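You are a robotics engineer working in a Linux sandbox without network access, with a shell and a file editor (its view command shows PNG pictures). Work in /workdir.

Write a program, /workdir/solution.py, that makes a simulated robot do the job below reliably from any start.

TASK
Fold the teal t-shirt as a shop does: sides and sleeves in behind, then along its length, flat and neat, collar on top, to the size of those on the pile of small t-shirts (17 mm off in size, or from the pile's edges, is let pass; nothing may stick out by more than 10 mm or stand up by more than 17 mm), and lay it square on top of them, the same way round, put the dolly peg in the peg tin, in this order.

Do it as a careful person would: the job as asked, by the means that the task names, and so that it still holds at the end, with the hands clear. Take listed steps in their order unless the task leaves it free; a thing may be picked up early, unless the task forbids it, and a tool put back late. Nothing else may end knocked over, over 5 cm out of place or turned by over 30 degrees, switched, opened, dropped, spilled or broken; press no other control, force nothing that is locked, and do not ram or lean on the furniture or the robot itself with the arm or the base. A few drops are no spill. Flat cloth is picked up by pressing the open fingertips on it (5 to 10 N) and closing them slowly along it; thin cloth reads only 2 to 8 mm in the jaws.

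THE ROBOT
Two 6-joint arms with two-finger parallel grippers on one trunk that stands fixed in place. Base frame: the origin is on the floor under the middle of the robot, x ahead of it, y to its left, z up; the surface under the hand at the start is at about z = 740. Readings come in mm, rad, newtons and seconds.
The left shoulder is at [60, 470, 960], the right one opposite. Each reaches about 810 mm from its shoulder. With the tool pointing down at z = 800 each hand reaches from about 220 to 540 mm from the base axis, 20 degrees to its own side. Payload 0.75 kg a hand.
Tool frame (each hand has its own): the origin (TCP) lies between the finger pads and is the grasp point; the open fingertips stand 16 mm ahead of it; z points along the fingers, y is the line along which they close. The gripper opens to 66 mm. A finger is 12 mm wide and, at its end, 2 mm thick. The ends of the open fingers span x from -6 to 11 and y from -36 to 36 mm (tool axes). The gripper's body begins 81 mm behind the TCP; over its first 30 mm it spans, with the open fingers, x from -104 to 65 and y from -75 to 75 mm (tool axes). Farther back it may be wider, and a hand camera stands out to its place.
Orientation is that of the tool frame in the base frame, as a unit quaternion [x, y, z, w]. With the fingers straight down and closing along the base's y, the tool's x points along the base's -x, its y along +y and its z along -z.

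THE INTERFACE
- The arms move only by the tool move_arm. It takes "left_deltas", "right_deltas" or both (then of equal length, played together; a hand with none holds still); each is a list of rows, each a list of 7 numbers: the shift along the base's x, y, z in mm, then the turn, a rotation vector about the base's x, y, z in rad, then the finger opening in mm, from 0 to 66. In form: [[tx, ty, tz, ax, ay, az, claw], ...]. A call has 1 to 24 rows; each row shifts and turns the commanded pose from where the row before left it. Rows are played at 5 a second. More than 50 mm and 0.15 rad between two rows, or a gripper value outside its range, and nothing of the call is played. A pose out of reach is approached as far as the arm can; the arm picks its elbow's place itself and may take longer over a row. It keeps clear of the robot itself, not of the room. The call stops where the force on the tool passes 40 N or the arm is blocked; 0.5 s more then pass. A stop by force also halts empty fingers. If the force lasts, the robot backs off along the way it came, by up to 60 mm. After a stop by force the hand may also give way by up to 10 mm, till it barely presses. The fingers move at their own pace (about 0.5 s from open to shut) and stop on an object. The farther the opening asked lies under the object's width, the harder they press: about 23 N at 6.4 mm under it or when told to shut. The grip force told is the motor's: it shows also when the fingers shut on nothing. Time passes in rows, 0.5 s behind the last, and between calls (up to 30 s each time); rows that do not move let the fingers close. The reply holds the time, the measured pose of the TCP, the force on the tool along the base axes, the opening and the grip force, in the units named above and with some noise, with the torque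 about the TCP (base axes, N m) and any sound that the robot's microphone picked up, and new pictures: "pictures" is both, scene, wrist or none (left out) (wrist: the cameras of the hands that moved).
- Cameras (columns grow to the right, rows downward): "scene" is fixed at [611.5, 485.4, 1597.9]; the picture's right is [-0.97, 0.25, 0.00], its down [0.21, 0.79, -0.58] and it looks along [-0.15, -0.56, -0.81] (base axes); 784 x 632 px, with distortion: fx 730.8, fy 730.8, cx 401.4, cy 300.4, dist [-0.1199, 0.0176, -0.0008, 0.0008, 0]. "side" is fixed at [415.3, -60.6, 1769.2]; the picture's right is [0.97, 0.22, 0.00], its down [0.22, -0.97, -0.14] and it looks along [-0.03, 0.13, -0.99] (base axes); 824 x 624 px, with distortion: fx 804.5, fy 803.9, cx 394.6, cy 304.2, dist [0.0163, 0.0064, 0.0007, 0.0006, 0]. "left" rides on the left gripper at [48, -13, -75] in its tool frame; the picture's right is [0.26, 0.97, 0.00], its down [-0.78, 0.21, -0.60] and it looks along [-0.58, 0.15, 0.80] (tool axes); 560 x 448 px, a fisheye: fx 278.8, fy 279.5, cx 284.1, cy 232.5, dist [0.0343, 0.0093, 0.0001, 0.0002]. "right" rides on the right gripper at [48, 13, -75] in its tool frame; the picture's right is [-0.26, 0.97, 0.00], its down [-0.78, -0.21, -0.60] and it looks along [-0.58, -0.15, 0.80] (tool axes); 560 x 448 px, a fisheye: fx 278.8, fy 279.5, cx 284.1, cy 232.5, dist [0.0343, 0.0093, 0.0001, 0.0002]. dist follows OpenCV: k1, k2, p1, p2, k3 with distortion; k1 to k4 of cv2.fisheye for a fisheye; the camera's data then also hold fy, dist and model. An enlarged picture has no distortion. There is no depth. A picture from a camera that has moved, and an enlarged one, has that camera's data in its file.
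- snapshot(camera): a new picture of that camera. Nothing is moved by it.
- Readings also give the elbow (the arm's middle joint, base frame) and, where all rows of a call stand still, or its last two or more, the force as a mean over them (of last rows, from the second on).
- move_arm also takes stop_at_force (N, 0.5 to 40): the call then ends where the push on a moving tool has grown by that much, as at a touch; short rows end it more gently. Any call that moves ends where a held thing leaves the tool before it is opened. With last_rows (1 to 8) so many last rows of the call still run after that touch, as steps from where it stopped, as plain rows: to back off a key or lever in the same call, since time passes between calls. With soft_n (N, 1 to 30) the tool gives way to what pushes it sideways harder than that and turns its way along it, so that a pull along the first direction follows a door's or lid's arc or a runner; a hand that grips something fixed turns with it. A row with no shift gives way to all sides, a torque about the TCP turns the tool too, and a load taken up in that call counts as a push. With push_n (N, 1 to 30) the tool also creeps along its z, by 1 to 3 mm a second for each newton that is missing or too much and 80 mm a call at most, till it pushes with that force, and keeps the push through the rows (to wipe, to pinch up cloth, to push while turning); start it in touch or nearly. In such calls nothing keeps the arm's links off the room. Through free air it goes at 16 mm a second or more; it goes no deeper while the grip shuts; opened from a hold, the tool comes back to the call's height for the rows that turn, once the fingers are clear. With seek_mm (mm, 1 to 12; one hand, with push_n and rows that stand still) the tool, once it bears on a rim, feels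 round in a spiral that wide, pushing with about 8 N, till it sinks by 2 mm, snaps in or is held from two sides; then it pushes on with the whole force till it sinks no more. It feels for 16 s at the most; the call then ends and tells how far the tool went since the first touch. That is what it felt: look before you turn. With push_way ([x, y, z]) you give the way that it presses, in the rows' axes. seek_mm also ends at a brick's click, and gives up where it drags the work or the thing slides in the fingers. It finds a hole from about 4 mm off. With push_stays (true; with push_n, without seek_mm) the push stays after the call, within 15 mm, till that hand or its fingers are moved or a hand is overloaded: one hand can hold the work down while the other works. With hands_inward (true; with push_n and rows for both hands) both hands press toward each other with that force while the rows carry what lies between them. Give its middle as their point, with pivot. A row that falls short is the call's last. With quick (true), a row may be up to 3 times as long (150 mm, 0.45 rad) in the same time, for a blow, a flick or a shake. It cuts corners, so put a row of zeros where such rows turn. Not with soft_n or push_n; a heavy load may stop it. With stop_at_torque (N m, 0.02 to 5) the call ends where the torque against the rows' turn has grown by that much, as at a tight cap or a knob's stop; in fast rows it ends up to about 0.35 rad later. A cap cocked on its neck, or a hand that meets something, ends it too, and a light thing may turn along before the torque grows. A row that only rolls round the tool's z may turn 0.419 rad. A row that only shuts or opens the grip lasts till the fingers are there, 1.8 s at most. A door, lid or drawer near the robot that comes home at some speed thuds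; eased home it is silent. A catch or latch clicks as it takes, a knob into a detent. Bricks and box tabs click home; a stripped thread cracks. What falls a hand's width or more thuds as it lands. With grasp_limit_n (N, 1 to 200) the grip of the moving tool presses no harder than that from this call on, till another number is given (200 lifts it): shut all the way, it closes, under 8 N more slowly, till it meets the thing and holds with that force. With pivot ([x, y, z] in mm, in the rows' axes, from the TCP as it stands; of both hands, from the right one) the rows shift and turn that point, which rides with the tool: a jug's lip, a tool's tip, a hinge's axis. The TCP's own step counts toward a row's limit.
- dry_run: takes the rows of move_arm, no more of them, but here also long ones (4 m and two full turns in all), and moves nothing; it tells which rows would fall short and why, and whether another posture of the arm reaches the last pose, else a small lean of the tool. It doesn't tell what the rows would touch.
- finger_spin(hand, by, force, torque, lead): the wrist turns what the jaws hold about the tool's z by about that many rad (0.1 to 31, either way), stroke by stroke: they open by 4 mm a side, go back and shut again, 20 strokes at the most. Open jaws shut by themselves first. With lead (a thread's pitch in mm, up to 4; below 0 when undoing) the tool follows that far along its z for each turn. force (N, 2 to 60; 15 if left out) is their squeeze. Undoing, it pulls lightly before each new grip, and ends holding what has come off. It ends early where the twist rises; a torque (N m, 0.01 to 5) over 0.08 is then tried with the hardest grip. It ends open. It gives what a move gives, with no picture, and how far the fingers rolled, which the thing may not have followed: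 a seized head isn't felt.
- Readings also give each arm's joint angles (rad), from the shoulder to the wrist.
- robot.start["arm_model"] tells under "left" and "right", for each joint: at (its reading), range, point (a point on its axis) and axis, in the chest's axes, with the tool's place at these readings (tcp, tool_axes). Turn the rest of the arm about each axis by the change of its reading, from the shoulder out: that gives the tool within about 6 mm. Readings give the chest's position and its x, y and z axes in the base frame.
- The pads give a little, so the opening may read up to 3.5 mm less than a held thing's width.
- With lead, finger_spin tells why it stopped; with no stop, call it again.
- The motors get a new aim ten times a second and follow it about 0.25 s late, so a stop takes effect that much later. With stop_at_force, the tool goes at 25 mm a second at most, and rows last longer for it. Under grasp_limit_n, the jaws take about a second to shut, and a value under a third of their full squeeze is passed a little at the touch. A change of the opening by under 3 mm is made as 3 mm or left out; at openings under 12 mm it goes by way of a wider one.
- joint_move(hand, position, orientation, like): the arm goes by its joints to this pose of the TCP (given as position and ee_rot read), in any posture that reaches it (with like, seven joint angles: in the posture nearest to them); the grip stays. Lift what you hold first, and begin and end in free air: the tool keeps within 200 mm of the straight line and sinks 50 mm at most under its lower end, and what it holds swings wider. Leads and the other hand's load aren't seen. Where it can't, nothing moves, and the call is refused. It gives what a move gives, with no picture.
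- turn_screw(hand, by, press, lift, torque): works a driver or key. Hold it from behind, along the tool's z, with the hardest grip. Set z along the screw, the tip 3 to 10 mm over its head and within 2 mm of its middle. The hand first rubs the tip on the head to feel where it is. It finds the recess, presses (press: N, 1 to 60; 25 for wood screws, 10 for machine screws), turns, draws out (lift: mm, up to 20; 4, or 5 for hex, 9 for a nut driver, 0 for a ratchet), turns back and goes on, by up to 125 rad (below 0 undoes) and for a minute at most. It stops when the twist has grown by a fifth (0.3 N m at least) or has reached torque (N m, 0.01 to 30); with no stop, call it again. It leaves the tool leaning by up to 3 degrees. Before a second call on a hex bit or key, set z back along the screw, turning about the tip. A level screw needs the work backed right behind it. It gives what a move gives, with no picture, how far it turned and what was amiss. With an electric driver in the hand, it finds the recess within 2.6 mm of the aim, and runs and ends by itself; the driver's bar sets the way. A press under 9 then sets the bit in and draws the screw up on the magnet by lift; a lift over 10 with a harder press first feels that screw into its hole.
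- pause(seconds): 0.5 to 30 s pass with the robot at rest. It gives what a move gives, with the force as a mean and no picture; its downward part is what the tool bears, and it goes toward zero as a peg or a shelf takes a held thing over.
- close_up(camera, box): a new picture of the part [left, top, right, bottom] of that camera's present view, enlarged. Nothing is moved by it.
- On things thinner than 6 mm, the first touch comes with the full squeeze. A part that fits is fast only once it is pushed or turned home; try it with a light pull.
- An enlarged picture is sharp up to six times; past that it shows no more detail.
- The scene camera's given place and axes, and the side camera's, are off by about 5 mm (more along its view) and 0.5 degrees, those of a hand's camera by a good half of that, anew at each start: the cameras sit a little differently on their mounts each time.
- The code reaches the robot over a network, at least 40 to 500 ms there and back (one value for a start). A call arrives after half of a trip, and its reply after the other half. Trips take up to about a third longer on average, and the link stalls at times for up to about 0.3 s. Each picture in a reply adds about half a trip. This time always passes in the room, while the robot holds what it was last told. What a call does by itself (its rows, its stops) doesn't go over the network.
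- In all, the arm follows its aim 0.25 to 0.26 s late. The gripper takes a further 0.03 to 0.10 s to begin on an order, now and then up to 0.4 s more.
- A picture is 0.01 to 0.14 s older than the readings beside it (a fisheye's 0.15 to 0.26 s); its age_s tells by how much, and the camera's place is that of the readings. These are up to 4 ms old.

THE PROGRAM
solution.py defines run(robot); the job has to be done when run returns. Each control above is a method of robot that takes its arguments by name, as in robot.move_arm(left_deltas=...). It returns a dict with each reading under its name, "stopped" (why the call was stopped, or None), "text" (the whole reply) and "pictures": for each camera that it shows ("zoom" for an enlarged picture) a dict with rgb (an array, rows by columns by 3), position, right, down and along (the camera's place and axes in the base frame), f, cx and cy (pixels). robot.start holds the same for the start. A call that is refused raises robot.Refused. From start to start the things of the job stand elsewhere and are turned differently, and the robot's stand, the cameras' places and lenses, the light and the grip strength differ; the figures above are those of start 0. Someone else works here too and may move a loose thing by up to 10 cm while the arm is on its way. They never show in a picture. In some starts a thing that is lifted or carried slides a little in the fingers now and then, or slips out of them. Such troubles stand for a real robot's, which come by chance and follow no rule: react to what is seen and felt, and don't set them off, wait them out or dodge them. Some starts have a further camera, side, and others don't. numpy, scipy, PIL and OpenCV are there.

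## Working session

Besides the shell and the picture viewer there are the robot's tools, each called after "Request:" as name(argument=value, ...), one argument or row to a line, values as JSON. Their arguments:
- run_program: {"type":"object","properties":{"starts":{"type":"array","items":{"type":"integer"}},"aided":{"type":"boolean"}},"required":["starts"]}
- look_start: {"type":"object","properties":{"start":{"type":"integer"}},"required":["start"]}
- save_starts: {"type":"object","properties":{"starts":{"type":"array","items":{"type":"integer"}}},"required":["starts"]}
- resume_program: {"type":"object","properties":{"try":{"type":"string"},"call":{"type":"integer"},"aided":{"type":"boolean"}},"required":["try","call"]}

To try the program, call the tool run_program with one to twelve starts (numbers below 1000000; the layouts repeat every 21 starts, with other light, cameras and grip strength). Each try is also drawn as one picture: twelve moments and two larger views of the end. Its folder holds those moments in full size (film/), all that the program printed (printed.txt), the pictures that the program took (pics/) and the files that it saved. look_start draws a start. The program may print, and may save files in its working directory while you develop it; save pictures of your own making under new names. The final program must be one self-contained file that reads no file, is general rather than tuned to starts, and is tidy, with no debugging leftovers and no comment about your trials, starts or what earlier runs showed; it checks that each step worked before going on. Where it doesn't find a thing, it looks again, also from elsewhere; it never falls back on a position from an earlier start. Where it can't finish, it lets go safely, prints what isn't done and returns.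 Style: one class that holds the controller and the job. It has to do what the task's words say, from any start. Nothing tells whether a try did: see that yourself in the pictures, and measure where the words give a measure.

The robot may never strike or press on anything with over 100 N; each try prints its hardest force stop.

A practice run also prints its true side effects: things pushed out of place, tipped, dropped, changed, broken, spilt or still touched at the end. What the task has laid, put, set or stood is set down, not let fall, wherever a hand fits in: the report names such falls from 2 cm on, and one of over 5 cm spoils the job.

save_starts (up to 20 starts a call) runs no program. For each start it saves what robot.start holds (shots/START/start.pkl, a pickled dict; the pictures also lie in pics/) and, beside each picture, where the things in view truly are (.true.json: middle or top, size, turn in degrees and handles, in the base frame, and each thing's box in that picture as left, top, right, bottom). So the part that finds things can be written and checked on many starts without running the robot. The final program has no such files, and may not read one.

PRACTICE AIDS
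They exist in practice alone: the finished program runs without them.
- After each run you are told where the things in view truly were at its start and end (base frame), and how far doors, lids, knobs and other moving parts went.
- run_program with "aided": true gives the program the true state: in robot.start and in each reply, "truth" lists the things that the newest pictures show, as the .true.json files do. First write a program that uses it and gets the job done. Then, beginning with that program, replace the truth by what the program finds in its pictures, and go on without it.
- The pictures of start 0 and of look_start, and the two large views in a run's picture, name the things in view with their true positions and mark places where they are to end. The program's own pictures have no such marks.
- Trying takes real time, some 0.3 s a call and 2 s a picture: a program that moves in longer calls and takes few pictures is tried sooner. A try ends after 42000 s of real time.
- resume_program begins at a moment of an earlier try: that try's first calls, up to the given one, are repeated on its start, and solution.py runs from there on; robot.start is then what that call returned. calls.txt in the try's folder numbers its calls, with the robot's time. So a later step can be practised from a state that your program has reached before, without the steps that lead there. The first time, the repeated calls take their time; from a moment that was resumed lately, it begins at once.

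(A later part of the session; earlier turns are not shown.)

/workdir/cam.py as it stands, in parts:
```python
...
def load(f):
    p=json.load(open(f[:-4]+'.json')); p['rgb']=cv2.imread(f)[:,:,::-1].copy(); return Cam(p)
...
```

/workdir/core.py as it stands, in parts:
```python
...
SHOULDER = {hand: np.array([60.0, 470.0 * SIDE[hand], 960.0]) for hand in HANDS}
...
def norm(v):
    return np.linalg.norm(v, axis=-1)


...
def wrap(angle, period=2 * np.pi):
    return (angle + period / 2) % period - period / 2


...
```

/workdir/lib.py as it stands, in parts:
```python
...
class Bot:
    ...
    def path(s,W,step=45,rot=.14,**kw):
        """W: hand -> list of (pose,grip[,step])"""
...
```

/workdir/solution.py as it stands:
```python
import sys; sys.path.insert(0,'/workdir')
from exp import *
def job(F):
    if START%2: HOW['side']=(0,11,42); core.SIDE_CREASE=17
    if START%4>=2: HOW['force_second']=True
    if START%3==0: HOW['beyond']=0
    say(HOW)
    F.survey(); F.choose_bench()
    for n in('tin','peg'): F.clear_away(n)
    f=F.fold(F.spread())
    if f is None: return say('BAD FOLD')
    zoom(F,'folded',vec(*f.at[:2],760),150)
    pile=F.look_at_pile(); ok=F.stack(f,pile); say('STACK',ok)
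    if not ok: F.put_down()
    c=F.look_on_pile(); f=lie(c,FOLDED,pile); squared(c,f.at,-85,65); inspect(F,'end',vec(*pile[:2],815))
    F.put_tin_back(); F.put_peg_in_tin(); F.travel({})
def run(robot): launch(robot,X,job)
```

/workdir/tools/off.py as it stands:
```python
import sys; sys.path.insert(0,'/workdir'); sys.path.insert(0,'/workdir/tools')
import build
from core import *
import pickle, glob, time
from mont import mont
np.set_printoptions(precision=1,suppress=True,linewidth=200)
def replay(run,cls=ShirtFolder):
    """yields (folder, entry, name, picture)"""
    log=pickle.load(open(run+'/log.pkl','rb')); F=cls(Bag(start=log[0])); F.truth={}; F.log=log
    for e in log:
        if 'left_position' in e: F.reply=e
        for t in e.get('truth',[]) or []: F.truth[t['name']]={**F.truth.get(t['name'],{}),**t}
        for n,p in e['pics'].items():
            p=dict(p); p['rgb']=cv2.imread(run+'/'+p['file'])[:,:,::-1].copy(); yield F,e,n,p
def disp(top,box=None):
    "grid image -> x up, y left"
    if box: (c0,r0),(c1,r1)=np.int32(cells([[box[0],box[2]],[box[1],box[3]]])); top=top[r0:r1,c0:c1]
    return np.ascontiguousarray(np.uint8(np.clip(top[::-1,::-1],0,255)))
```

```bash
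cd /workdir && cat src/f_fold.py && cat exp.py dev.py build.py && ls tools && cat tools/zs.py tools/maps.py tools/ed.py
```

```text
    # ---- Folding

    def fold_over(self, bites, shifts, landings, how):
        """Fold the cloth over: lead each bite in an arch to where its shift ends, and let it fall from just above."""
        height, opening, stroke = HOW[how]
        tracks = {}
        for hand, bite in bites.items():
            rise = 0.4 * norm(shifts[hand])
            tracks[hand] = [vec(*(bite.held + shifts[hand] * (1 - np.cos(a)) / 2), rise * np.sin(a) + landings[hand] * min(a / 1.5, 1))
                            for a in np.linspace(0, np.pi - np.arcsin(min(height / rise, 0.8)), 7)[1:]]
        if not self.lead(tracks, step=30):
            return False
        self.release({hand: stroke * unit(shifts[hand]) for hand in bites}, opening)
        return True

    def fold_side(self, at, hand, edge, landing):
        """Fold the side and the sleeve at this hand over the back, so that the fold comes to lie on the line edge."""
        side, other, line = SIDE[hand], HANDS[hand == "left"], self.cloth.outline
        bites = {}
        for taker, toward, within, along, out in ((hand, 1.4, (180, 360), 28, 1.85), (other, 1.9, (-50, 60), -10, 1.7)):
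            corner = norm(line - self.edge_bite(at, side * toward, within).point).argmin()
            bites[taker] = self.bite(line[(corner + int(side * along / CELL)) % len(line)], at[2] + side * out)
        if not self.pinch(bites):
            return False
        shifts = {}
        for taker, bite in bites.items():
            x, y = unplace(bite.mapped, at)
            crease = edge(x) + side * (SIDE_CREASE - HOW["taper"] * (taker == other))
            shifts[taker] = 2 * (crease - y) * way(at[2] + np.pi / 2)
        return self.fold_over(bites, shifts, {hand: LOW + landing, other: LOW + 4}, "side")

    def fold_hem(self, strip):
        """Fold the hem up toward the collar, so that the length is that of the shirts on the pile."""
        bites = {hand: self.edge_bite(strip.at, SIDE[hand] * 2.36, (-50, 60), depth=17, opening=44, thickness=18) for hand in HANDS}
        if not self.pinch(bites):
            return False
        held = {hand: unplace(bite.mapped, strip.at) for hand, bite in bites.items()}
        crease, aside = strip.high[0] - FOLDED_LENGTH - HEM_CREASE, (held["left"] + held["right"])[1] / 2
        shifts = {hand: place(vec(2 * (crease - x), HOW["apart"] * SIDE[hand] - aside), vec(0, 0, strip.at[2])) for hand, (x, _) in held.items()}
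        return self.fold_over(bites, shifts, {hand: LOW + 16 for hand in HANDS}, "hem")

    def slide(self, at, goal):
        """Pull the folded shirt over the table to a place, by the corners of its fold."""
        bites = {hand: self.edge_bite(at, SIDE[hand] * 2.36, depth=15, opening=42, thickness=22) for hand in HANDS}
        if not self.pinch(bites):
            return False
        ends = {hand: place(unplace(self.tip(hand)[:2], at), goal) for hand in HANDS}
        if not self.lead({hand: [vec(*self.tip(hand)[:2], 12), vec(*ends[hand], 12)] for hand in HANDS}, goal[2] - at[2], 30):
            return False
        self.release({hand: vec(0, 0) for hand in HANDS})
        return True

    def checked(self, done, shape, at):
        """After a step, how the shirt lies against the shape that it should have now."""
        if not done:
            self.put_down()
        return lie(self.look_at_shirt(14 if shape is FOLDED else 9), shape, at)

    def fold(self, at):
        """Fold the spread shirt and bring it near. Returns how it lies then, or None if a fold went wrong."""
        edge = np.poly1d([HALF_FOLDED])
        for hand, shape, landing in (("left", HALF_DONE, 6), ("right", STRIP, 14)):
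            for _ in range(3):
                fit = self.checked(self.fold_side(at, hand, edge, landing), shape, at)
                if max(fit.low[1] * SIDE[hand], fit.high[1] * SIDE[hand]) < 190:
                    break
            if fit.overlap < 0.75:
                return None
            at = fit.at
            edge = side_edge(self.cloth, at, 1, 30, 380) - 2 * HALF_FOLDED
        for _ in range(3):
            strip = squared(self.cloth, at, 200, 380)
            fit = self.checked(self.fold_hem(strip), FOLDED, vec(*place(vec(strip.high[0] - 110, 0), strip.at), strip.at[2]))
            if fit.high[0] - fit.low[0] < 370:
                break
        goal = vec(490, -20, 0)
        for _ in range(4):
            if fit.overlap < 0.65:
                return None
            if norm(fit.at[:2] - goal[:2]) < 35:
                return squared(self.cloth, fit.at, -85, 65)
            done = self.slide(fit.at, goal)
            fit = self.checked(done, FOLDED, goal if done else fit.at)
        return None

    # ---- The pile

    def look_at_pile(self):
        """The pile's place, its x toward the collars: the end with the darker neckline."""
        at = self.locate("pile", "right")
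        view, z = self.view("right"), PILE_TOP - 9
        depth = depth_in(ndimage.binary_fill_holes(largest(from_above(view, view.masks.pile, z) > 0.5)))
        shade = from_above(view, view.masks.val, z)
        fits = [settle(depth, border(FOLDED), vec(*at[:2], wrap(at[2] + half))) for half in (0, np.pi)]
        self.things["pile"] = max(fits, key=lambda at: np.mean(
            sample(shade, place(NECKLINE - vec(18, 0), at)) - sample(shade, place(NECKLINE, at))))
        return self.things["pile"]

    def scoop(self, edge):
        """Slide the right hand's lower finger under an edge (a frame, x into the cloth) and grip all layers."""
        arm, (flat, steep) = self.arms["right"], SCOOP_TILTS

        def at(x, z, opening=62):
            return edge_pose(edge, x, arm.floor + z, steep + (flat - steep) * opening / 62, opening)

        if not self.travel({"right": at(-15, 25)}, 62):
            return False
        self.move({"right": [at(-15, -4)]}, step=12)
        arm.floor = np.clip(self.tip("right")[2] - 31 * np.sin(flat), TABLE - 2, TABLE + 10)
        if self.move({"right": [at(-15, 4), at(SCOOP - 12, 2.5)]}, step=8):
            self.move({"right": [(at(SCOOP - 12 * gap / 62, 2.5, gap), gap) for gap in (46, 32, 18, 0, 0, 0)]}, step=15)
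        return self.holds(["right"])

    def stack(self, folded, pile):
        """Take the folded shirt by its right side, let it hang, and lay it on the pile, turned front up."""
        middle, drop = (folded.low[0] + folded.high[0]) / 2, folded.width - SCOOP
        take = vec(*place(vec(middle, -folded.width / 2), folded.at), folded.at[2] + np.pi / 2)
        put = vec(*place(vec(0, folded.width / 2), pile), pile[2] + np.pi / 2)
        if not self.scoop(take):
            return False
        floor, high = self.arms["right"].floor, PILE_TOP + drop + 38
        lift = [edge_pose(take, SCOOP + x, z, tilt) for x, z, tilt in (
            (0, floor + 40, 0.7), (0.35 * drop, floor + 0.75 * drop, 0.25), (0.3 * drop, high, 0))]
        for pose in lift:
            pose[:2] -= next((back for back in np.outer(np.arange(0, 200, 6), way(outward("right", pose)))
                              if reachable("right", pose - vec(*back, 0, 0, 0, 0), 0.6)), 0)

        def over(x, z, tilt, bend=0.45):
            poses = (edge_pose(put, -SCOOP - x, PILE_TOP + z, -lean) for lean in sorted(np.arange(-0.5, 1.5, 0.05), key=lambda t: abs(t - tilt)))
            return next((pose for pose in poses if reachable("right", pose, bend)), edge_pose(put, -SCOOP - x, PILE_TOP + z, -tilt))

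        last = -over(-38, 22, 1.25)[4]
        lay = [over(drop + 8, drop - 3, 0), over(0.55 * drop, 0.6 * drop, 0.4 * last), over(15, 34, 0.9 * last), over(0, 10, last)]
        if not (self.move({"right": lift + [over(drop + 8 + HOW["beyond"], drop + 35, 0, 0.6)]}, step=32) and self.holds(["right"])
                and self.move({"right": lay}, step=22)):
            return False
        out = over(-45 * np.sin(last), 10 + 45 * np.cos(last), last, 0.3)
        self.move({"right": [(None, 24), out, out + raised(80)]}, step=12)
        return True

    def look_on_pile(self):
        """Map the shirt where it lies on the pile."""
        point = vec(*self.things["pile"][:2], PILE_TOP)
        views = [self.look_at("right", point, 340, aside) for aside in (0, 0.8, -0.8)]
        self.cloth = cloth_map([view for view in views if view], PILE_TOP + 14)
        return self.cloth

    # ---- The job

    def choose_bench(self):
        """The place for the hem: between the arms, as near as the table and the trunk allow."""
        self.bench = next(at for at in (vec(x, 0, 0) for x in np.arange(268, 800, 4))
                          if sample(self.room, place([(0, 150), (0, -150)], at)).min() > 10)

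"""helpers for experiments"""
from dev import *
RUN=int((re.search(r"runs/(\d+)",os.getcwd()) or [0,0])[1])
_lie,_squared=core.lie,core.squared
def lie(c,shape,at):
    f=_lie(c,shape,at); say('FIT',f.at[:2],round(np.degrees(f.at[2]),1),f'{f.overlap:.3f}',f.low,f.high,'size',f.high-f.low,*(('sleeve',sleeve_area(c,f.at)) if shape is SHIRT else ()))
    if shape is HALF_DONE or shape is STRIP:
        try: say('   SIDES',*[side_edge(c,f.at,s,30,380)(vec(30,380)) for s in((1,-1) if shape is STRIP else (1,))],'in old frame',*[side_edge(c,at,s,30,380)(vec(30,380)) for s in((1,-1) if shape is STRIP else (1,))])
        except Exception: pass
    return f
def squared(c,at,a,b):
    f=_squared(c,at,a,b); say('SQ',f.at[:2],round(np.degrees(f.at[2]),1),f.low,f.high,'size',f.high-f.low,f'width {f.width:.1f}'); return f
core.lie,core.squared=lie,squared
class X(ShirtFolder):
    def look_at_shirt(s,*a):
        c=super().look_at_shirt(*a); shirt(s,traceback.extract_stack()[-2].name); return c
    def look_on_pile(s):
        c=super().look_on_pile(); shirt(s,'onpile'); return c
    def look_at_pile(s):
        p=super().look_at_pile(); say('PILE',p[:2],round(np.degrees(wrap(p[2])),1),slabs(s)); return p
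    def lay_by(s,pair,away):
        say('LAYBY',[c.point for c in pair],away,[(round(e.doubt,1),round(e.length)) for e in edges(s.cloth)[:3]]); return super().lay_by(pair,away)
def slabs(F): return [(t['centre'][:2],round(wrap(t['yaw']+90,360))) for n in('orange','grey','yellow') for t in [F.spy.truth.get(f'folded {n} t-shirt')] if t]
def relaunch(robot,cls,job,run,n):
    log=pickle.load(open('/workdir/runs/'+run+'/log.pkl','rb')); e=next(x for x in log[::-1] if x['n']<=n)
    spy=Spy(robot); spy.n=n; last=next(x for x in log[::-1] if x['n']<=n and 'left_position' in x)
    first=pickle.load(open(f"/workdir/shots/0/start.pkl",'rb'))
    cams=[c for c in ('scene','side') if any(c in x['pics'] for x in log)]
    spy.start={**first,**last,'left_joint angles':first['left_joint angles'],'right_joint angles':first['right_joint angles'],'pictures':dict.fromkeys(cams)}
    spy.log=[x for x in log if x['n']<=n]
    F=cls(spy); spy.F=F; F.spy=spy; F.errors=e['errors']; F.arms={h:Bag(**vars(a)) for h,a in e['arms'].items()}
    F.things,F.homes=dict(e.get('things',{})),dict(e.get('homes',{}))
    F.room=pickle.load(open('/workdir/layouts.pkl','rb'))[int(run.split('start')[1])%21].room; F.choose_bench()
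    try: job(F)
    except Exception: say(traceback.format_exc()); print(traceback.format_exc()[-300:])
    finally: spy.save()
def zoom(F,tag,point,size=170,cam='scene'):
    if getattr(F,'dry',0): return
    if not hasattr(F,'fixed'): F.fixed={}
    if cam not in F.fixed: F.fixed[cam]=F.view(cam)
    v=F.fixed[cam]; u=project(v,vec(*point)); r=size*v.focal[0]/norm(vec(*point)-v.position)
    box=[max(0,u[0]-r),max(0,u[1]-r),min(v.rgb.shape[1],u[0]+r),min(v.rgb.shape[0],u[1]+r)]
    if box[2]-box[0]<r or box[3]-box[1]<r: return
    p=F.spy.r.close_up(camera=cam,box=[int(b) for b in box])['pictures']['zoom']['rgb']; F.spy.n+=1; cv2.imwrite(f'z{F.spy.n:03d}_{tag}.jpg',p[:,:,::-1])
def eye(F,tag,hand):
    p=F.spy.r.snapshot(camera=hand)['pictures'][hand]['rgb']; F.spy.n+=1; cv2.imwrite(f'z{F.spy.n:03d}_{tag}.jpg',p[:,:,::-1])
def mid(F,dz=0): return (F.tip('left')+F.tip('right'))/2+vec(0,0,dz)
def inspect(F,tag,point,hand='right',size=150):
    """enlarged views from above and from two sides"""
    if getattr(F,'dry',0): return
    point=vec(*point); o=outward(hand,point)
    for aside,tilt,d in((0,.0,300),(1.3,1.0,230),(-1.3,1.0,230)):
        for a,t in sorted(product(aside*np.linspace(1,0,6),tilt+np.linspace(-.3,.6,7)),key=lambda c:abs(c[0]-aside)+2*abs(c[1]-tilt)):
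            p=vec(*(point+d*vec(*(-np.sin(t)*way(o+a)),np.cos(t))),o+a,t-.25,0)
            if reachable(hand,p,.5): break
        else: continue
        v=F.look_from({hand:p})[0]; u=project(v,point); r=size*v.focal[0]/norm(point-v.position)
        box=np.clip([u[0]-r,u[1]-r,u[0]+r,u[1]+r],0,[560,448,560,448])
        im=F.spy.r.close_up(camera=hand,box=[int(b) for b in box])['pictures']['zoom']['rgb']; F.spy.n+=1; cv2.imwrite(f'z{F.spy.n:03d}_{tag}.jpg',im[::-1,::-1,::-1])
import sys,os,re,time,pickle,traceback; sys.path.insert(0,'/workdir')
from core import *
import core
np.set_printoptions(precision=1,suppress=True,linewidth=200)
def say(*a):
    with open('out.txt','a') as f: print(*a,file=f)
START=int(re.search(r"start(\d+)",os.getcwd()+'start0').group(1))
class Spy:
    def __init__(s,robot):
        s.r=robot; s.start=robot.start; s.Refused=robot.Refused; s.log=[]; s.n=0; s.truth={}; s.F=None; s.note(robot.start,'start',{},0)
    def note(s,r,name,kw,dt):
        for t in r.get('truth',[]) or []: s.truth[t['name']]={**s.truth.get(t['name'],{}),**t}
        e={k:v for k,v in r.items() if k!='pictures'}; e['call']=(name,kw); e['n']=s.n; e['dt']=dt; e['pics']={}
        if s.F: e['errors']=s.F.errors; e['things']=s.F.things; e['homes']=s.F.homes; e['arms']={h:Bag(**vars(a)) for h,a in s.F.arms.items()}
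        for c,p in r.get('pictures',{}).items():
            e['pics'][c]={k:v for k,v in p.items() if k!='rgb'}; e['pics'][c]['file']=f'p{s.n:03d}_{c}.jpg'
            cv2.imwrite(e['pics'][c]['file'],p['rgb'][:,:,::-1],[cv2.IMWRITE_JPEG_QUALITY,97,cv2.IMWRITE_JPEG_SAMPLING_FACTOR,cv2.IMWRITE_JPEG_SAMPLING_FACTOR_444])
        s.log.append(pickle.loads(pickle.dumps(e)))
    def save(s): pickle.dump(s.log,open('log.pkl','wb'))
    def __getattr__(s,name):
        def call(**kw):
            t=time.time(); r=getattr(s.r,name)(**kw); s.n+=1; s.note(r,name,kw,time.time()-t)
            if name=='move_arm':
                F=s.F; F.reply=r; who=[f.name for f in traceback.extract_stack() if 'core' in f.filename or 'solution' in f.filename][-3:-1]
                o=f"#{s.n} {'/'.join(who)} t={r['time_s']} real={time.time()-t:.0f}"
                for h in HANDS:
                    if h+'_deltas' in kw: o+=f" {h[0]}:{F.tip(h).round()} t{F.arms[h].pose[4]:.1f} e={(F.tip(h)-F.arms[h].pose[:3]).round()} Fz={r[h+'_wrist_force'][2]:.0f} g={r[h+'_finger_gap']}"
                say(o)
                x=[l[:230] for l in r['text'].split('\n') if not l.startswith(('left_','right_','chest','time','left joints','right joints','stops so'))]
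                if any(x): say('    !!',x)
            return r
        return call
def launch(robot,cls,job):
    spy=Spy(robot); F=cls(spy); spy.F=F; F.spy=spy
    try: job(F)
    except Exception: say(traceback.format_exc()); print(traceback.format_exc()[-300:])
    finally: spy.save()
def state(F): return {k:v for k,v in vars(F).items() if k not in('robot','spy','reply','cloth')}
def shirt(F,tag):
    t=F.spy.truth.get('teal t-shirt',{})
    say('== ',tag,f"n={F.spy.n} area={F.cloth.area:.0f} hid={F.cloth.hidden:.2f} duck={len(F.cloth.duck)}",t.get('own_corners'),t.get('neck'),t.get('centre'),t.get('top_z'))
    num=0;den=1e-12
    for v in F.cloth.views:
        w=from_above(v,v.free,TABLE+4)*sharpness(v)**2*(6 if v.name=='side' else 1); num=num+w[...,None]*from_above(v,v.rgb/F.white[v.name]*220,TABLE+4); den=den+w
    c=Bag(**vars(F.cloth)); c.views=None; c.depth=None; c.top=np.uint8(np.clip(num/den[...,None],0,255)); c.tag=tag; c.truth=t; c.n=F.spy.n; c.bench=F.bench
    pickle.dump(c,open(f'm{F.spy.n:03d}.pkl','wb'))
import glob
open('/workdir/core.py','w').write(''.join(open(f).read() for f in sorted(glob.glob('/workdir/src/*.py'))))
cal1.py
cal2.py
cal3.py
crop.py
dry.py
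dry2.py
dryx.py
ed.py
fake.py
fmask.py
fric.py
fric2.py
fric3.py
heap.py
lookopt.py
maps.py
mklayouts.py
mont.py
off.py
seq.py
showlay.py
slv.py
t1.py
t10.py
t11.py
t2.py
t3.py
t4.py
t5.py
t6.py
t7.py
t8.py
t9.py
wid.py
zs.py
from off import *
out,cols,w=sys.argv[1],int(sys.argv[2]),int(sys.argv[3]); ims=[];lab=[]
for r in sys.argv[4:]:
    fs=sorted(glob.glob(r+'/z*.jpg')) if not r.endswith('.jpg') else [r]
    for f in fs:
        im=cv2.imread(f); s=min(im.shape[:2]); im=cv2.getRectSubPix(im,(s,s),(im.shape[1]/2,im.shape[0]/2))
        ims.append(cv2.resize(im,(w,w),interpolation=cv2.INTER_AREA)); lab.append(f[5:8]+f.split('/')[-1][1:-4])
cv2.imwrite(out,mont(ims,cols,w,lab))
from off import *
# maps.py out cols width runs...
out,cols,w=sys.argv[1],int(sys.argv[2]),int(sys.argv[3]); ims=[]
lo,hi=(int(os.environ.get(k,d)) for k,d in(('LO',0),('HI',99))) if (os:=__import__('os')) else 0
for r in sys.argv[4:]:
    row=[]
    for f in sorted(glob.glob(r+'/m[0-9]*.pkl'))[lo:hi]:
        c=pickle.load(open(f,'rb')); im=c.top[:,:,::-1].copy()
        if os.environ.get('OUT'): cv2.polylines(im,[np.int32(cells(c.outline))],True,(0,0,255),1)
        y=c.centre[1] if abs(c.centre[1])>120 else 0; y=np.clip(y,-650,300)
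        im=disp(im,(210,810,y-300,y+300)); im=cv2.resize(im,(w,w),interpolation=cv2.INTER_CUBIC)
        cv2.putText(im,f"{r.split('start')[-1]}:{c.n} {c.tag} {c.area/1000:.0f}k z{c.truth.get('top_z',740)-740:.0f}",(3,14),0,.45,(0,0,200),1); row.append(im)
    ims+=row+[np.zeros((w,w,3),np.uint8)]*(-len(row)%cols)
cv2.imwrite(out,mont(ims,cols,w))
def sub(f,a,b):
    s=open(f).read(); assert a in s,(f,a[:80]); open(f,'w').write(s.replace(a,b))
def between(f,a,b,new):
    s=open(f).read(); i=s.index(a); j=s.index(b,i) if b else len(s); open(f,'w').write(s[:i]+new+s[j:])
G='/workdir/src/a_geometry.py'; V='/workdir/src/b_vision.py'; S='/workdir/src/b_wshirt.py'; C='/workdir/src/c_control.py'; D='/workdir/src/d_things.py'; E='/workdir/src/e_cloth.py'; F='/workdir/src/f_fold.py'
```

```bash
cd /workdir && ls runs | grep 028 && for r in runs/028*; do echo $r $(ls $r/z*.jpg 2>/dev/null | wc -l); done; rm -f view/z1.png view/z2.png; python tools/zs.py view/z1.png 4 440 runs/028_start62 runs/028_start64 runs/028_start65 runs/028_start66 ; python tools/zs.py view/z2.png 4 400 runs/028_start67 runs/028_start70 runs/028_start72 runs/028_start79 runs/028_start80
```

```text
028_start62
028_start63
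028_start64
028_start65
028_start66
028_start67
028_start69
028_start70
028_start72
028_start77
028_start79
028_start80
runs/028_start62 4
runs/028_start63 0
runs/028_start64 4
runs/028_start65 4
runs/028_start66 4
runs/028_start67 4
runs/028_start69 0
runs/028_start70 4
runs/028_start72 4
runs/028_start77 0
runs/028_start79 4
runs/028_start80 4
```

View /workdir/view/z1.png

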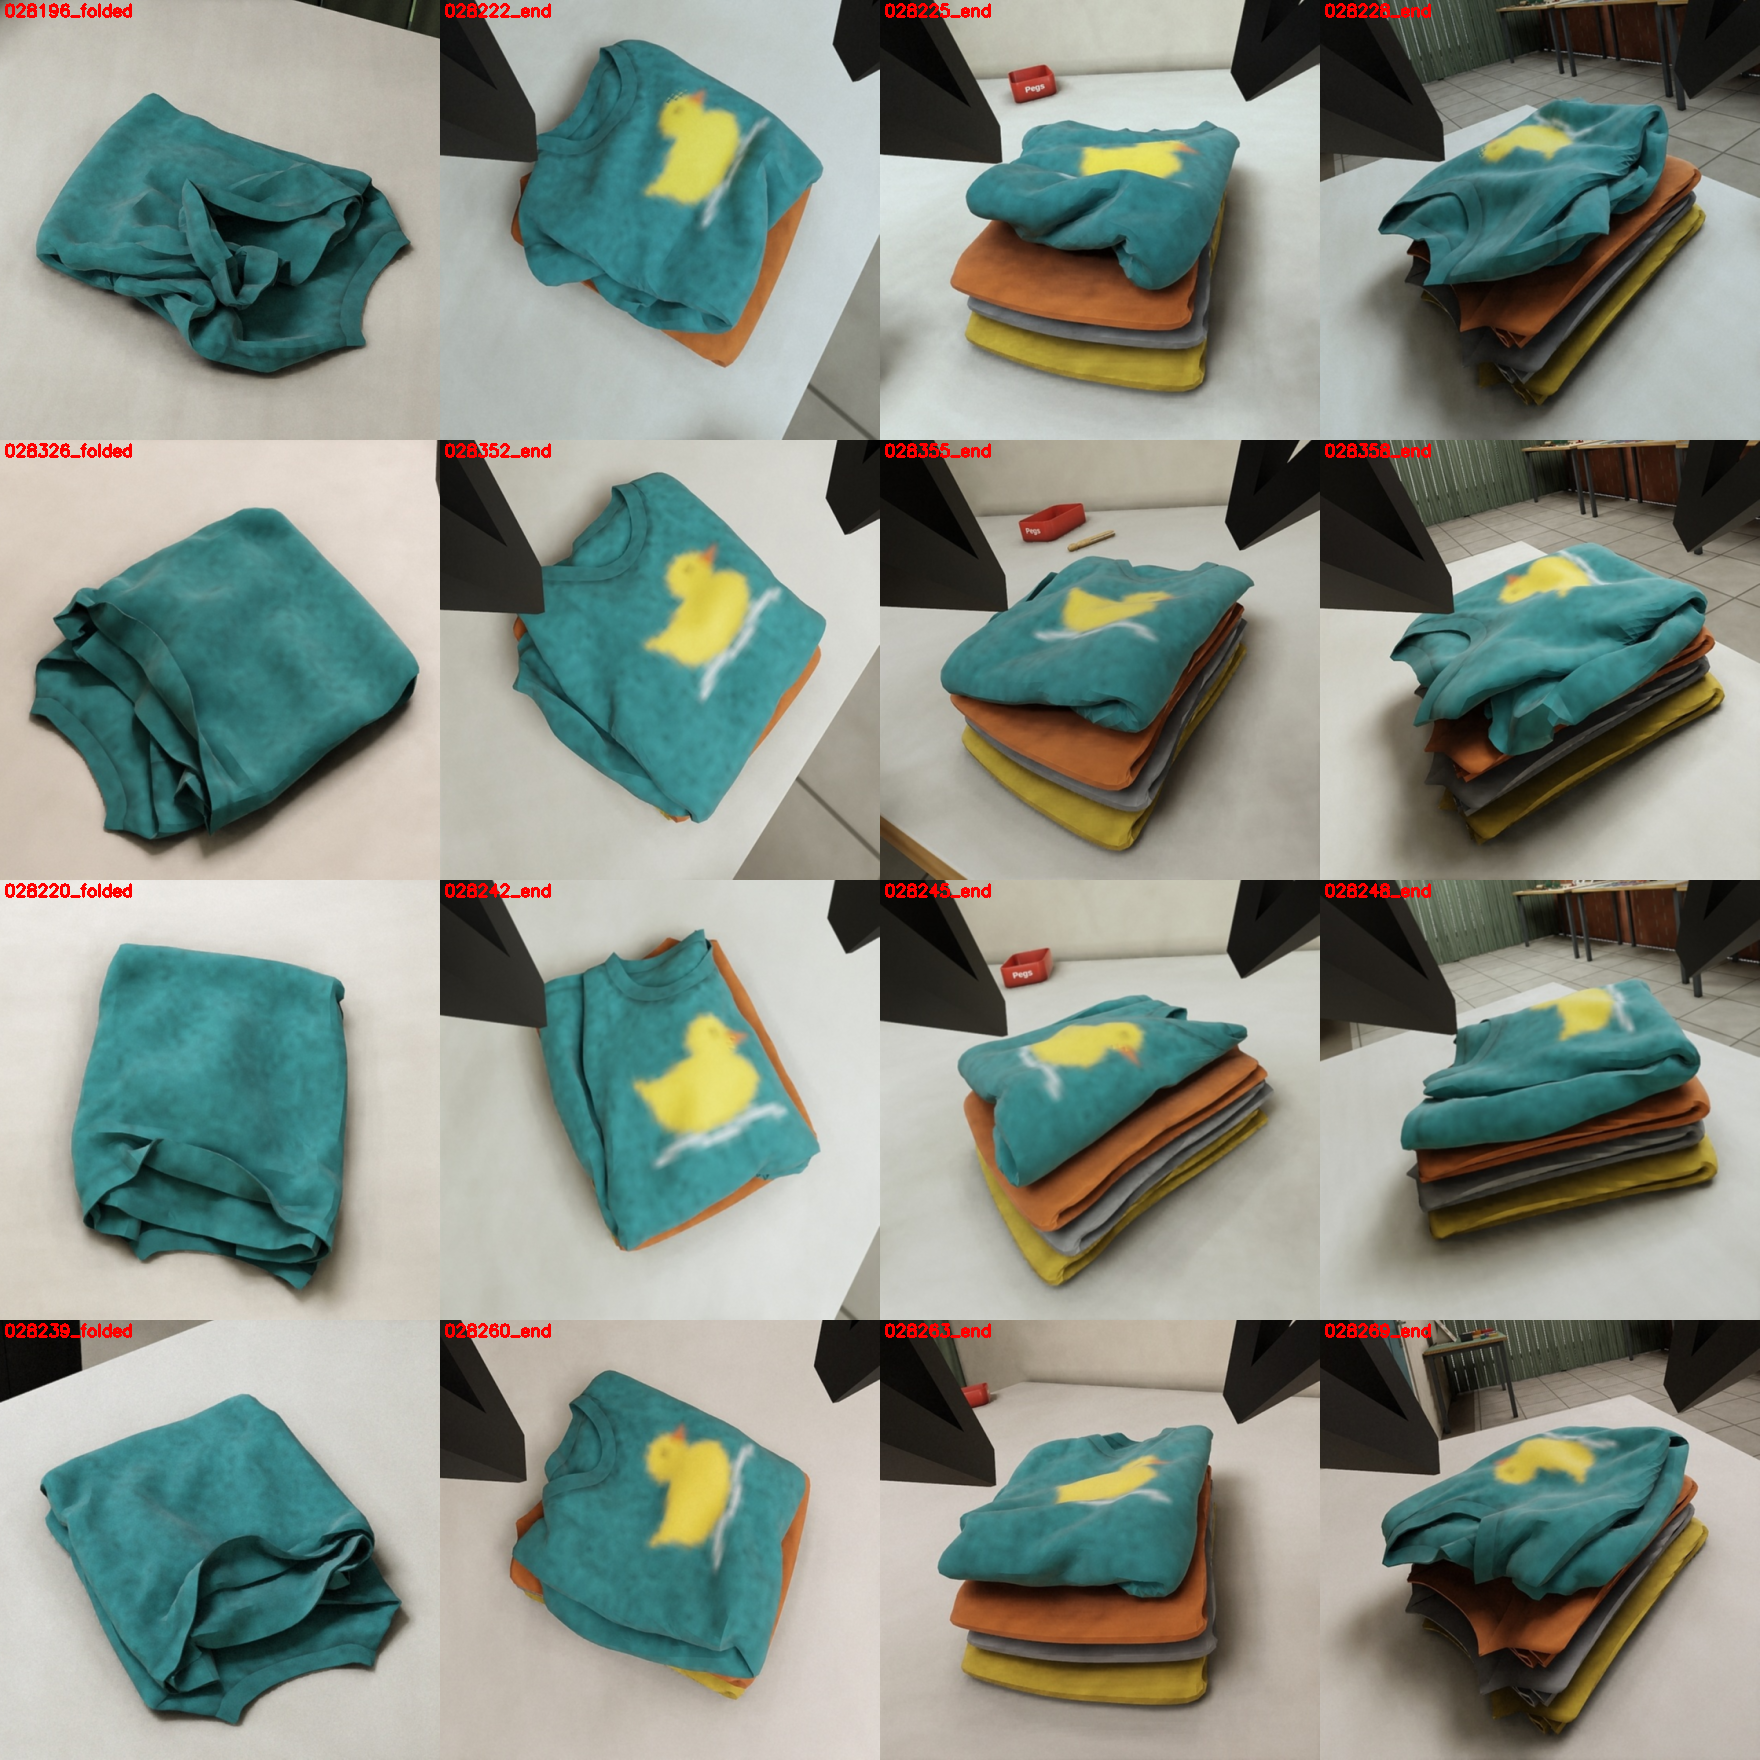

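View /workdir/view/z2.png

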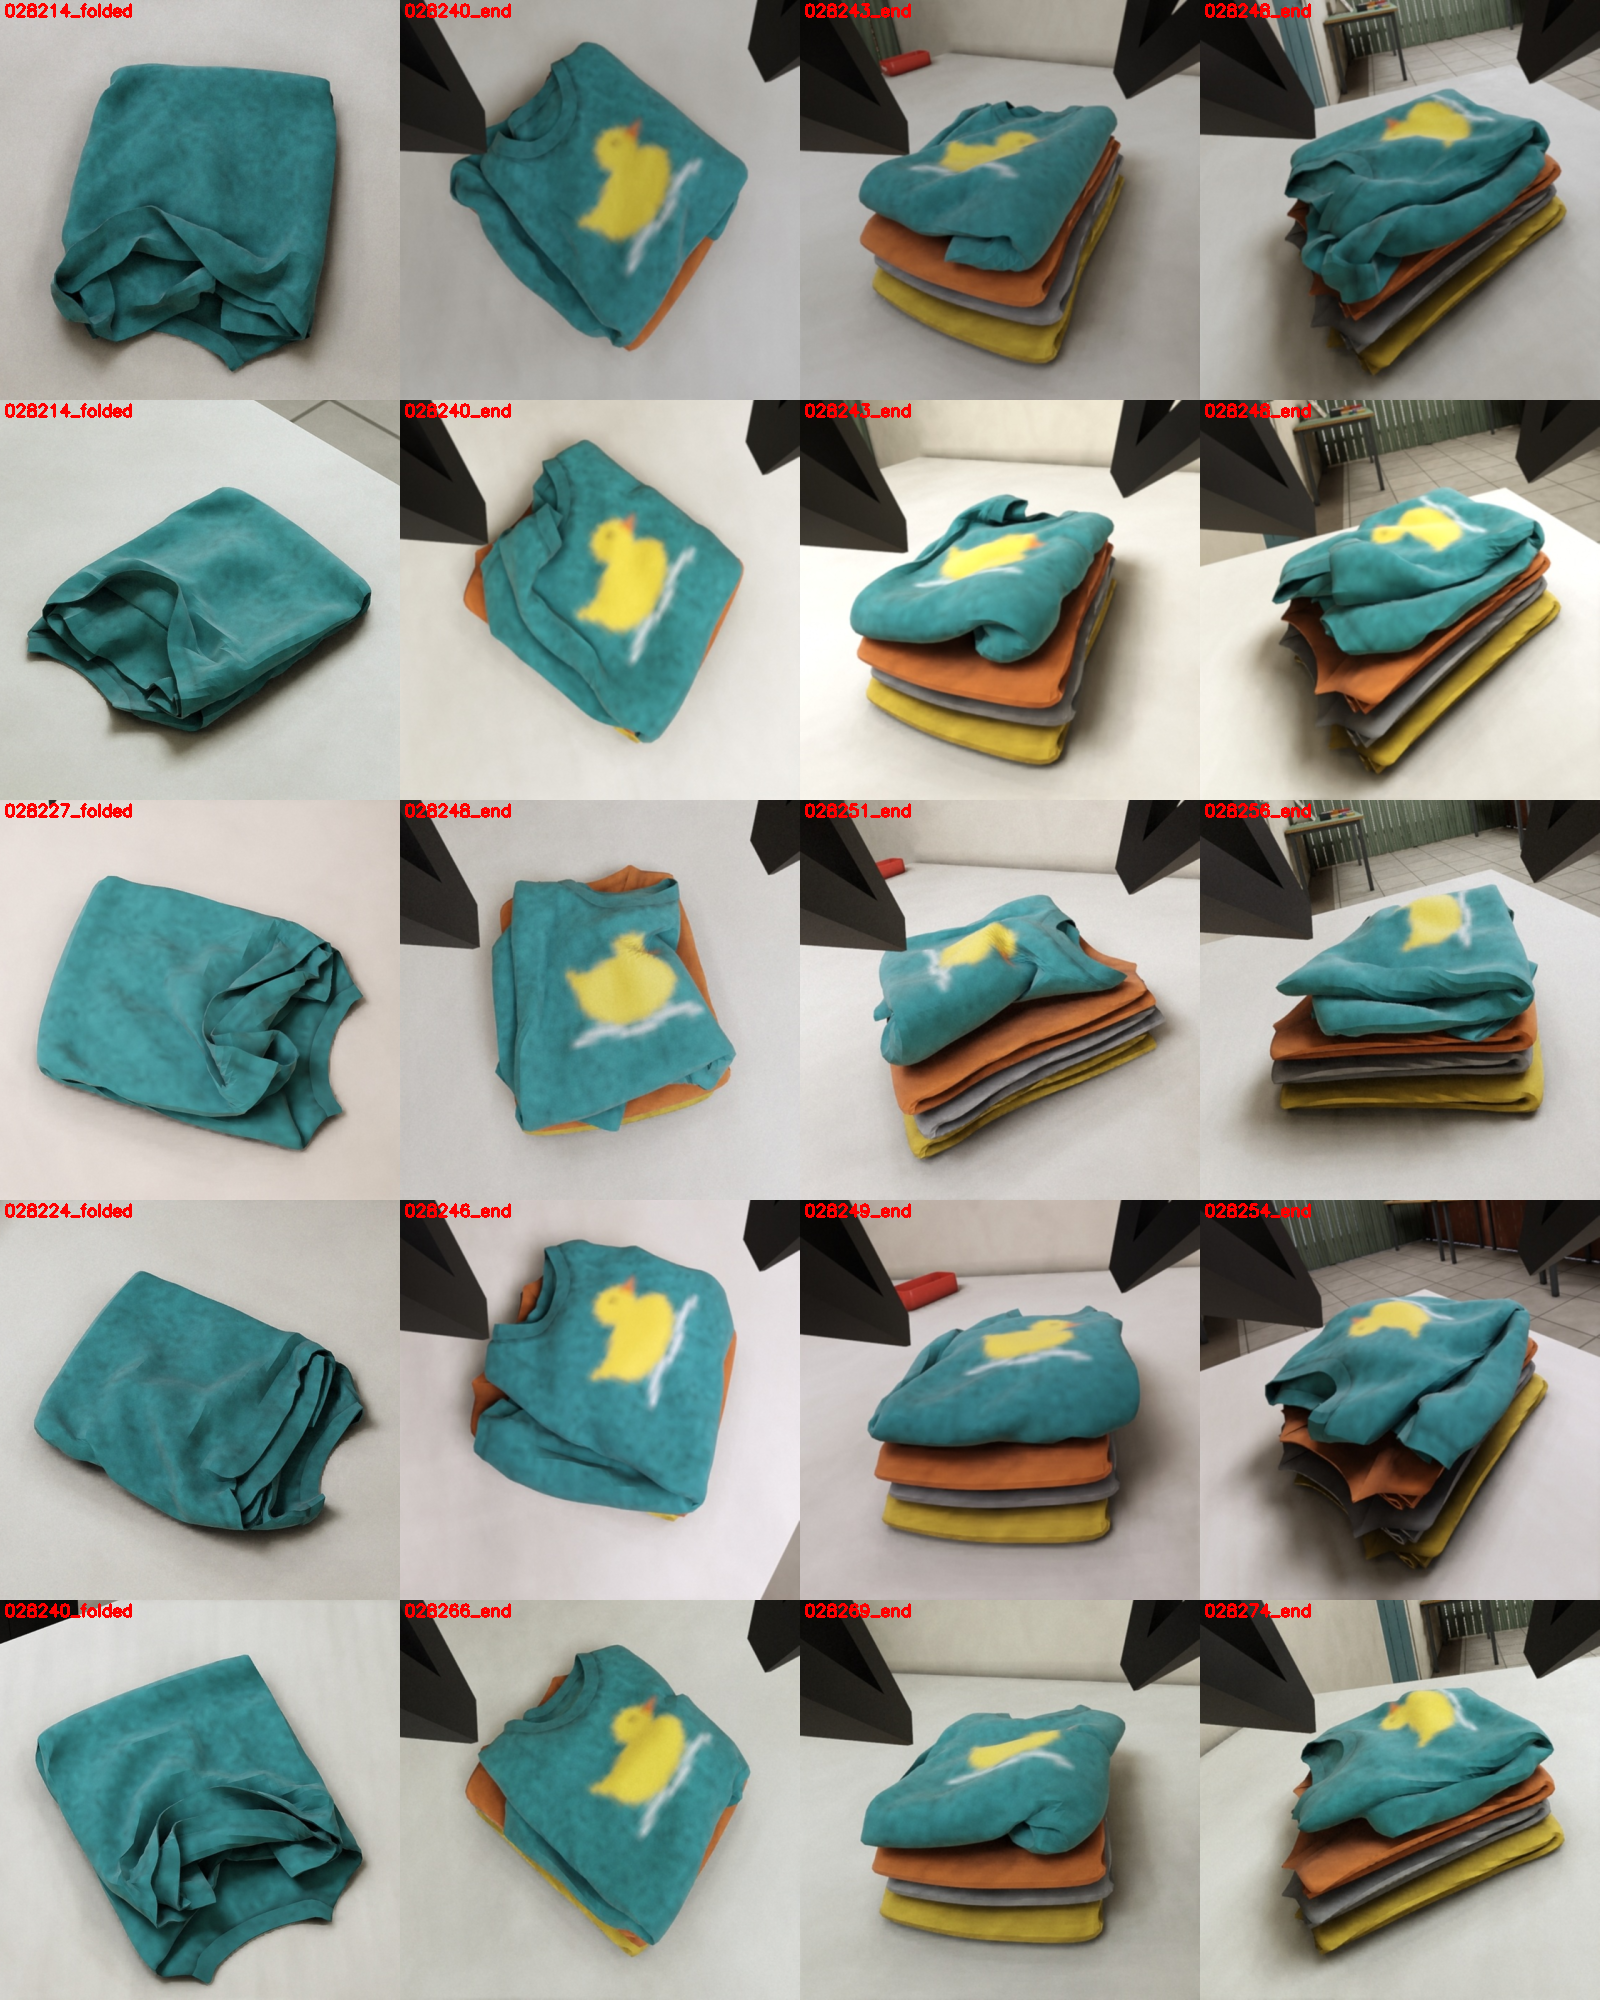

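```bash
cd /workdir && for n in $(ls runs | cut -c1-3 | sort -u); do echo $n $(ls -d runs/${n}_* | wc -l) $(ls runs/${n}_*/z*.jpg 2>/dev/null | sed 's/.*z[0-9]*_//; s/.jpg//' | sort | uniq -c | awk '{printf "%s:%s ",$2,$1}' | cut -c1-200); done; ls runs/028_start62 | grep -v '^p[0-9]' | head -30; python - <<'E'
import pickle,numpy as np,sys
sys.path.insert(0,'/workdir')
from core import *
L=pickle.load(open('layouts.pkl','rb'))
for i in range(21):
    l=L[i]; p=l.things['pile']; print(i,p[:2].round(),round(np.degrees(wrap(p[2]))),'dR',round(norm(p[:2]-SHOULDER['right'][:2])),'dL',round(norm(p[:2]-SHOULDER['left'][:2])))
E
```

```text
004 1
005 4
006 12
007 9
008 12
009 1
010 1
011 6
012 6
013 12
014 12
015 12
016 1 pinched:1
017 1 down:1 downR:1 end:1 hang:1 laid:1 over:1 shut:1 shutR:1 under:1 underR:1
018 1 end:1 hang:1 laid:1 over:1 pinched:1
019 1 down:1 downR:1 end:1 hang:1 laid:1 over:1 shut:1 shutR:1 under:1 underR:1
020 1 held:3 hem:2 left:2 right:2
021 1 held:3 hem:2 left:2 right:2
022 1 end:1 hem:1 over:2 right:1
023 1 end:1 hem:1 over:2 right:1
024 1 end:1 hang:1 laid:1 shut:1 under:1
025 1 end:2 hang:1 laid:1 over:1 shut:1 under:1
026 1 hang:1 shut:1 under:1
027 1 end:3 hang:1
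028 12 end:27 folded:9
calls.txt
film
film.png
log.pkl
m053.pkl
m075.pkl
m099.pkl
m116.pkl
m137.pkl
m149.pkl
m164.pkl
m180.pkl
m194.pkl
m219.pkl
out.txt
pics
printed.txt
solution.py
z196_folded.jpg
z222_end.jpg
z225_end.jpg
z228_end.jpg
0 [ 528. -534.] 30 dR 472 dL 1107
1 [ 370. -685.] -5 dR 377 dL 1196
2 [ 365. -731.] -25 dR 402 dL 1239
3 [ 551. -648.] 31 dR 523 dL 1221
4 [ 462. -585.] 25 dR 418 dL 1129
5 [ 509. -669.] 22 dR 491 dL 1224
6 [ 533. -505.] -19 dR 475 dL 1084
7 [ 500. -619.] 24 dR 464 dL 1174
8 [ 536. -687.] 1 dR 523 dL 1251
9 [ 512. -641.] -27 dR 484 dL 1200
10 [ 372. -622.] 21 dR 347 dL 1136
11 [ 486. -647.] -8 dR 461 dL 1196
12 [ 524. -570.] 22 dR 475 dL 1139
13 [ 725. -253.] 40 dR 699 dL 982
14 [ 432. -632.] 8 dR 406 dL 1163
15 [ 453. -594.] 16 dR 412 dL 1135
16 [ 431. -753.] 24 dR 466 dL 1278
17 [ 606. -603.] 21 dR 562 dL 1204
18 [ 360. -629.] 23 dR 339 dL 1139
19 [ 535. -494.] 6 dR 476 dL 1075
20 [ 350. -707.] 6 dR 374 dL 1212
```

```bash
cd /workdir && rm -f view/z1.png view/z2.png; python tools/zs.py view/z1.png 5 340 $(ls -d runs/017_* runs/018_* runs/019_*); python tools/zs.py view/z2.png 6 300 $(ls -d runs/024_* runs/025_* runs/026_* runs/027_*); ls -d runs/01[6-9]* runs/02[0-7]*; cat runs/025*/solution.py | head -50
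```

```text
runs/016_start22
runs/017_start22
runs/018_start22
runs/019_start22
runs/020_start22
runs/021_start22
runs/022_start22
runs/023_start22
runs/024_start22
runs/025_start22
runs/026_start22
runs/027_start22
import sys; sys.path.insert(0,'/workdir')
from exp import *
def scoop(F,fit,pile,face,under=32,T=.95):
    """face: bearing, in the package's frame, in which the fingers go in"""
    h='right'; O=62; mid_=(fit.low+fit.high)/2
    A=vec(*place(mid_,fit.at),fit.at[2]+face); local=unplace(F.cloth.outline,A); near=local[abs(local[:,1])<12,0]
    x0,x1=near.min(),local[:,0].max(); drop=x1-x0-under; say('edge',x0,x1,drop)
    # frame on the pile: x from the held edge toward the free one
    B=vec(*pile[:2],pile[2]-face); rest=PILE_TOP
    def P(inn,z,o,t,r): return vec(*place(vec(x0+inn+np.cos(t)*o/2,0,F.arms[h].floor+z+np.sin(t)*o/2),A),A[2],t,r)
    def Q(f,z,t,r,k): return vec(*place(vec(x0+under+f,0,rest+z),B),A[2]+wrap(B[2]+np.pi-A[2])+2*np.pi*k,-t,r)
    best=None
    for r,k in product((np.pi/2,-np.pi/2),(0,-1,1)):
        E=next((t for t in np.arange(1.25,0,-.05) if reachable(h,Q(0,10,t,r,k)) and reachable(h,Q(-40*np.sin(t),10+40*np.cos(t),t,r,k))),0)
        up=[P(under,40,0,.7,r),P(under+.35*drop,.75*drop,0,.25,r),P(under+.3*drop,drop+62+35,0,.0,r)]
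        for p in up:
            while not reachable(h,p,.6): p[:2]-=6*way(outward(h,p))
        over=[Q(drop+8,drop+35,0,r,k),Q(drop+8,drop-3,0,r,k)]
        for p in over:
            while not reachable(h,p,.6) and p[4]>-1.5: p[4]-=.05
        down=[Q(.55*drop,.6*drop,max(E*.4,-over[1][4]),r,k),Q(15,34,E*.9,r,k),Q(0,10,E,r,k)]
        path=[P(-15,0,O,T,r),P(under,2,0,.82,r),*up,*over,*down]
        fine=np.vstack([np.linspace(a,b,14) for a,b in zip(path,path[1:])]); q=np.array([arm_joints(h,*tool_frame(p)) for p in fine])
        cost=abs(np.diff(q[:,5])).sum()+10*sum(not reachable(h,p,.3) for p in fine); say('opt',r,k,E,cost)
        if best is None or cost<best[0]: best=cost,r,k,E,up,over,down
    _,r,k,E,up,over,down=best
    F.travel({h:P(-15,25,O,T,r)},O)
    F.move({h:[P(-15,-4,O,T,r)]},step=12); fl=F.tip(h)[2]-np.sin(T)*O/2; say('floor',F.arms[h].floor,fl); F.arms[h].floor=np.clip(fl,738,750)
    F.move({h:[P(-15,4,O,T,r),P(under-12,2.5,O,T,r)]},step=8); zoom(F,'under',vec(*A[:2],760))
    F.move({h:[(P(under-12*o/O,2.5,o,.82+(T-.82)*o/O,r),o) for o in(46,32,18,0)]},step=15); F.move({h:[None]}); zoom(F,'shut',vec(*A[:2],760))
    F.move({h:up},step=30); zoom(F,'hang',F.tip(h)-vec(0,0,80))
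    F.move({h:over[:1]},step=35); zoom(F,'over',F.tip(h)-vec(0,0,80))
    F.move({h:over[1:]+down},step=22); zoom(F,'laid',vec(*pile[:2],810))
    out=Q(-45*np.sin(E),10+45*np.cos(E),E,r,k)
    F.move({h:[(None,24),out,out+raised(80)]},step=12)
def job(F):
    pile=F.things['pile']=vec(374,-682,np.radians(-5))
    fit=F.checked(True,FOLDED,vec(580,-2,0))
    if RUN%2==0: goal=vec(490,-20,0); F.STROKE=0; fit=F.checked(F.slide(fit.at,goal),FOLDED,goal)
    scoop(F,fit,pile,(np.pi/2,0)[RUN%2])
    F.note('onpile',lie(F.look_on_pile(),FOLDED,pile)); zoom(F,'end',vec(*pile[:2],810)); eye(F,'end','right')
def run(robot): relaunch(robot,X,job,'023_start22',193)
```

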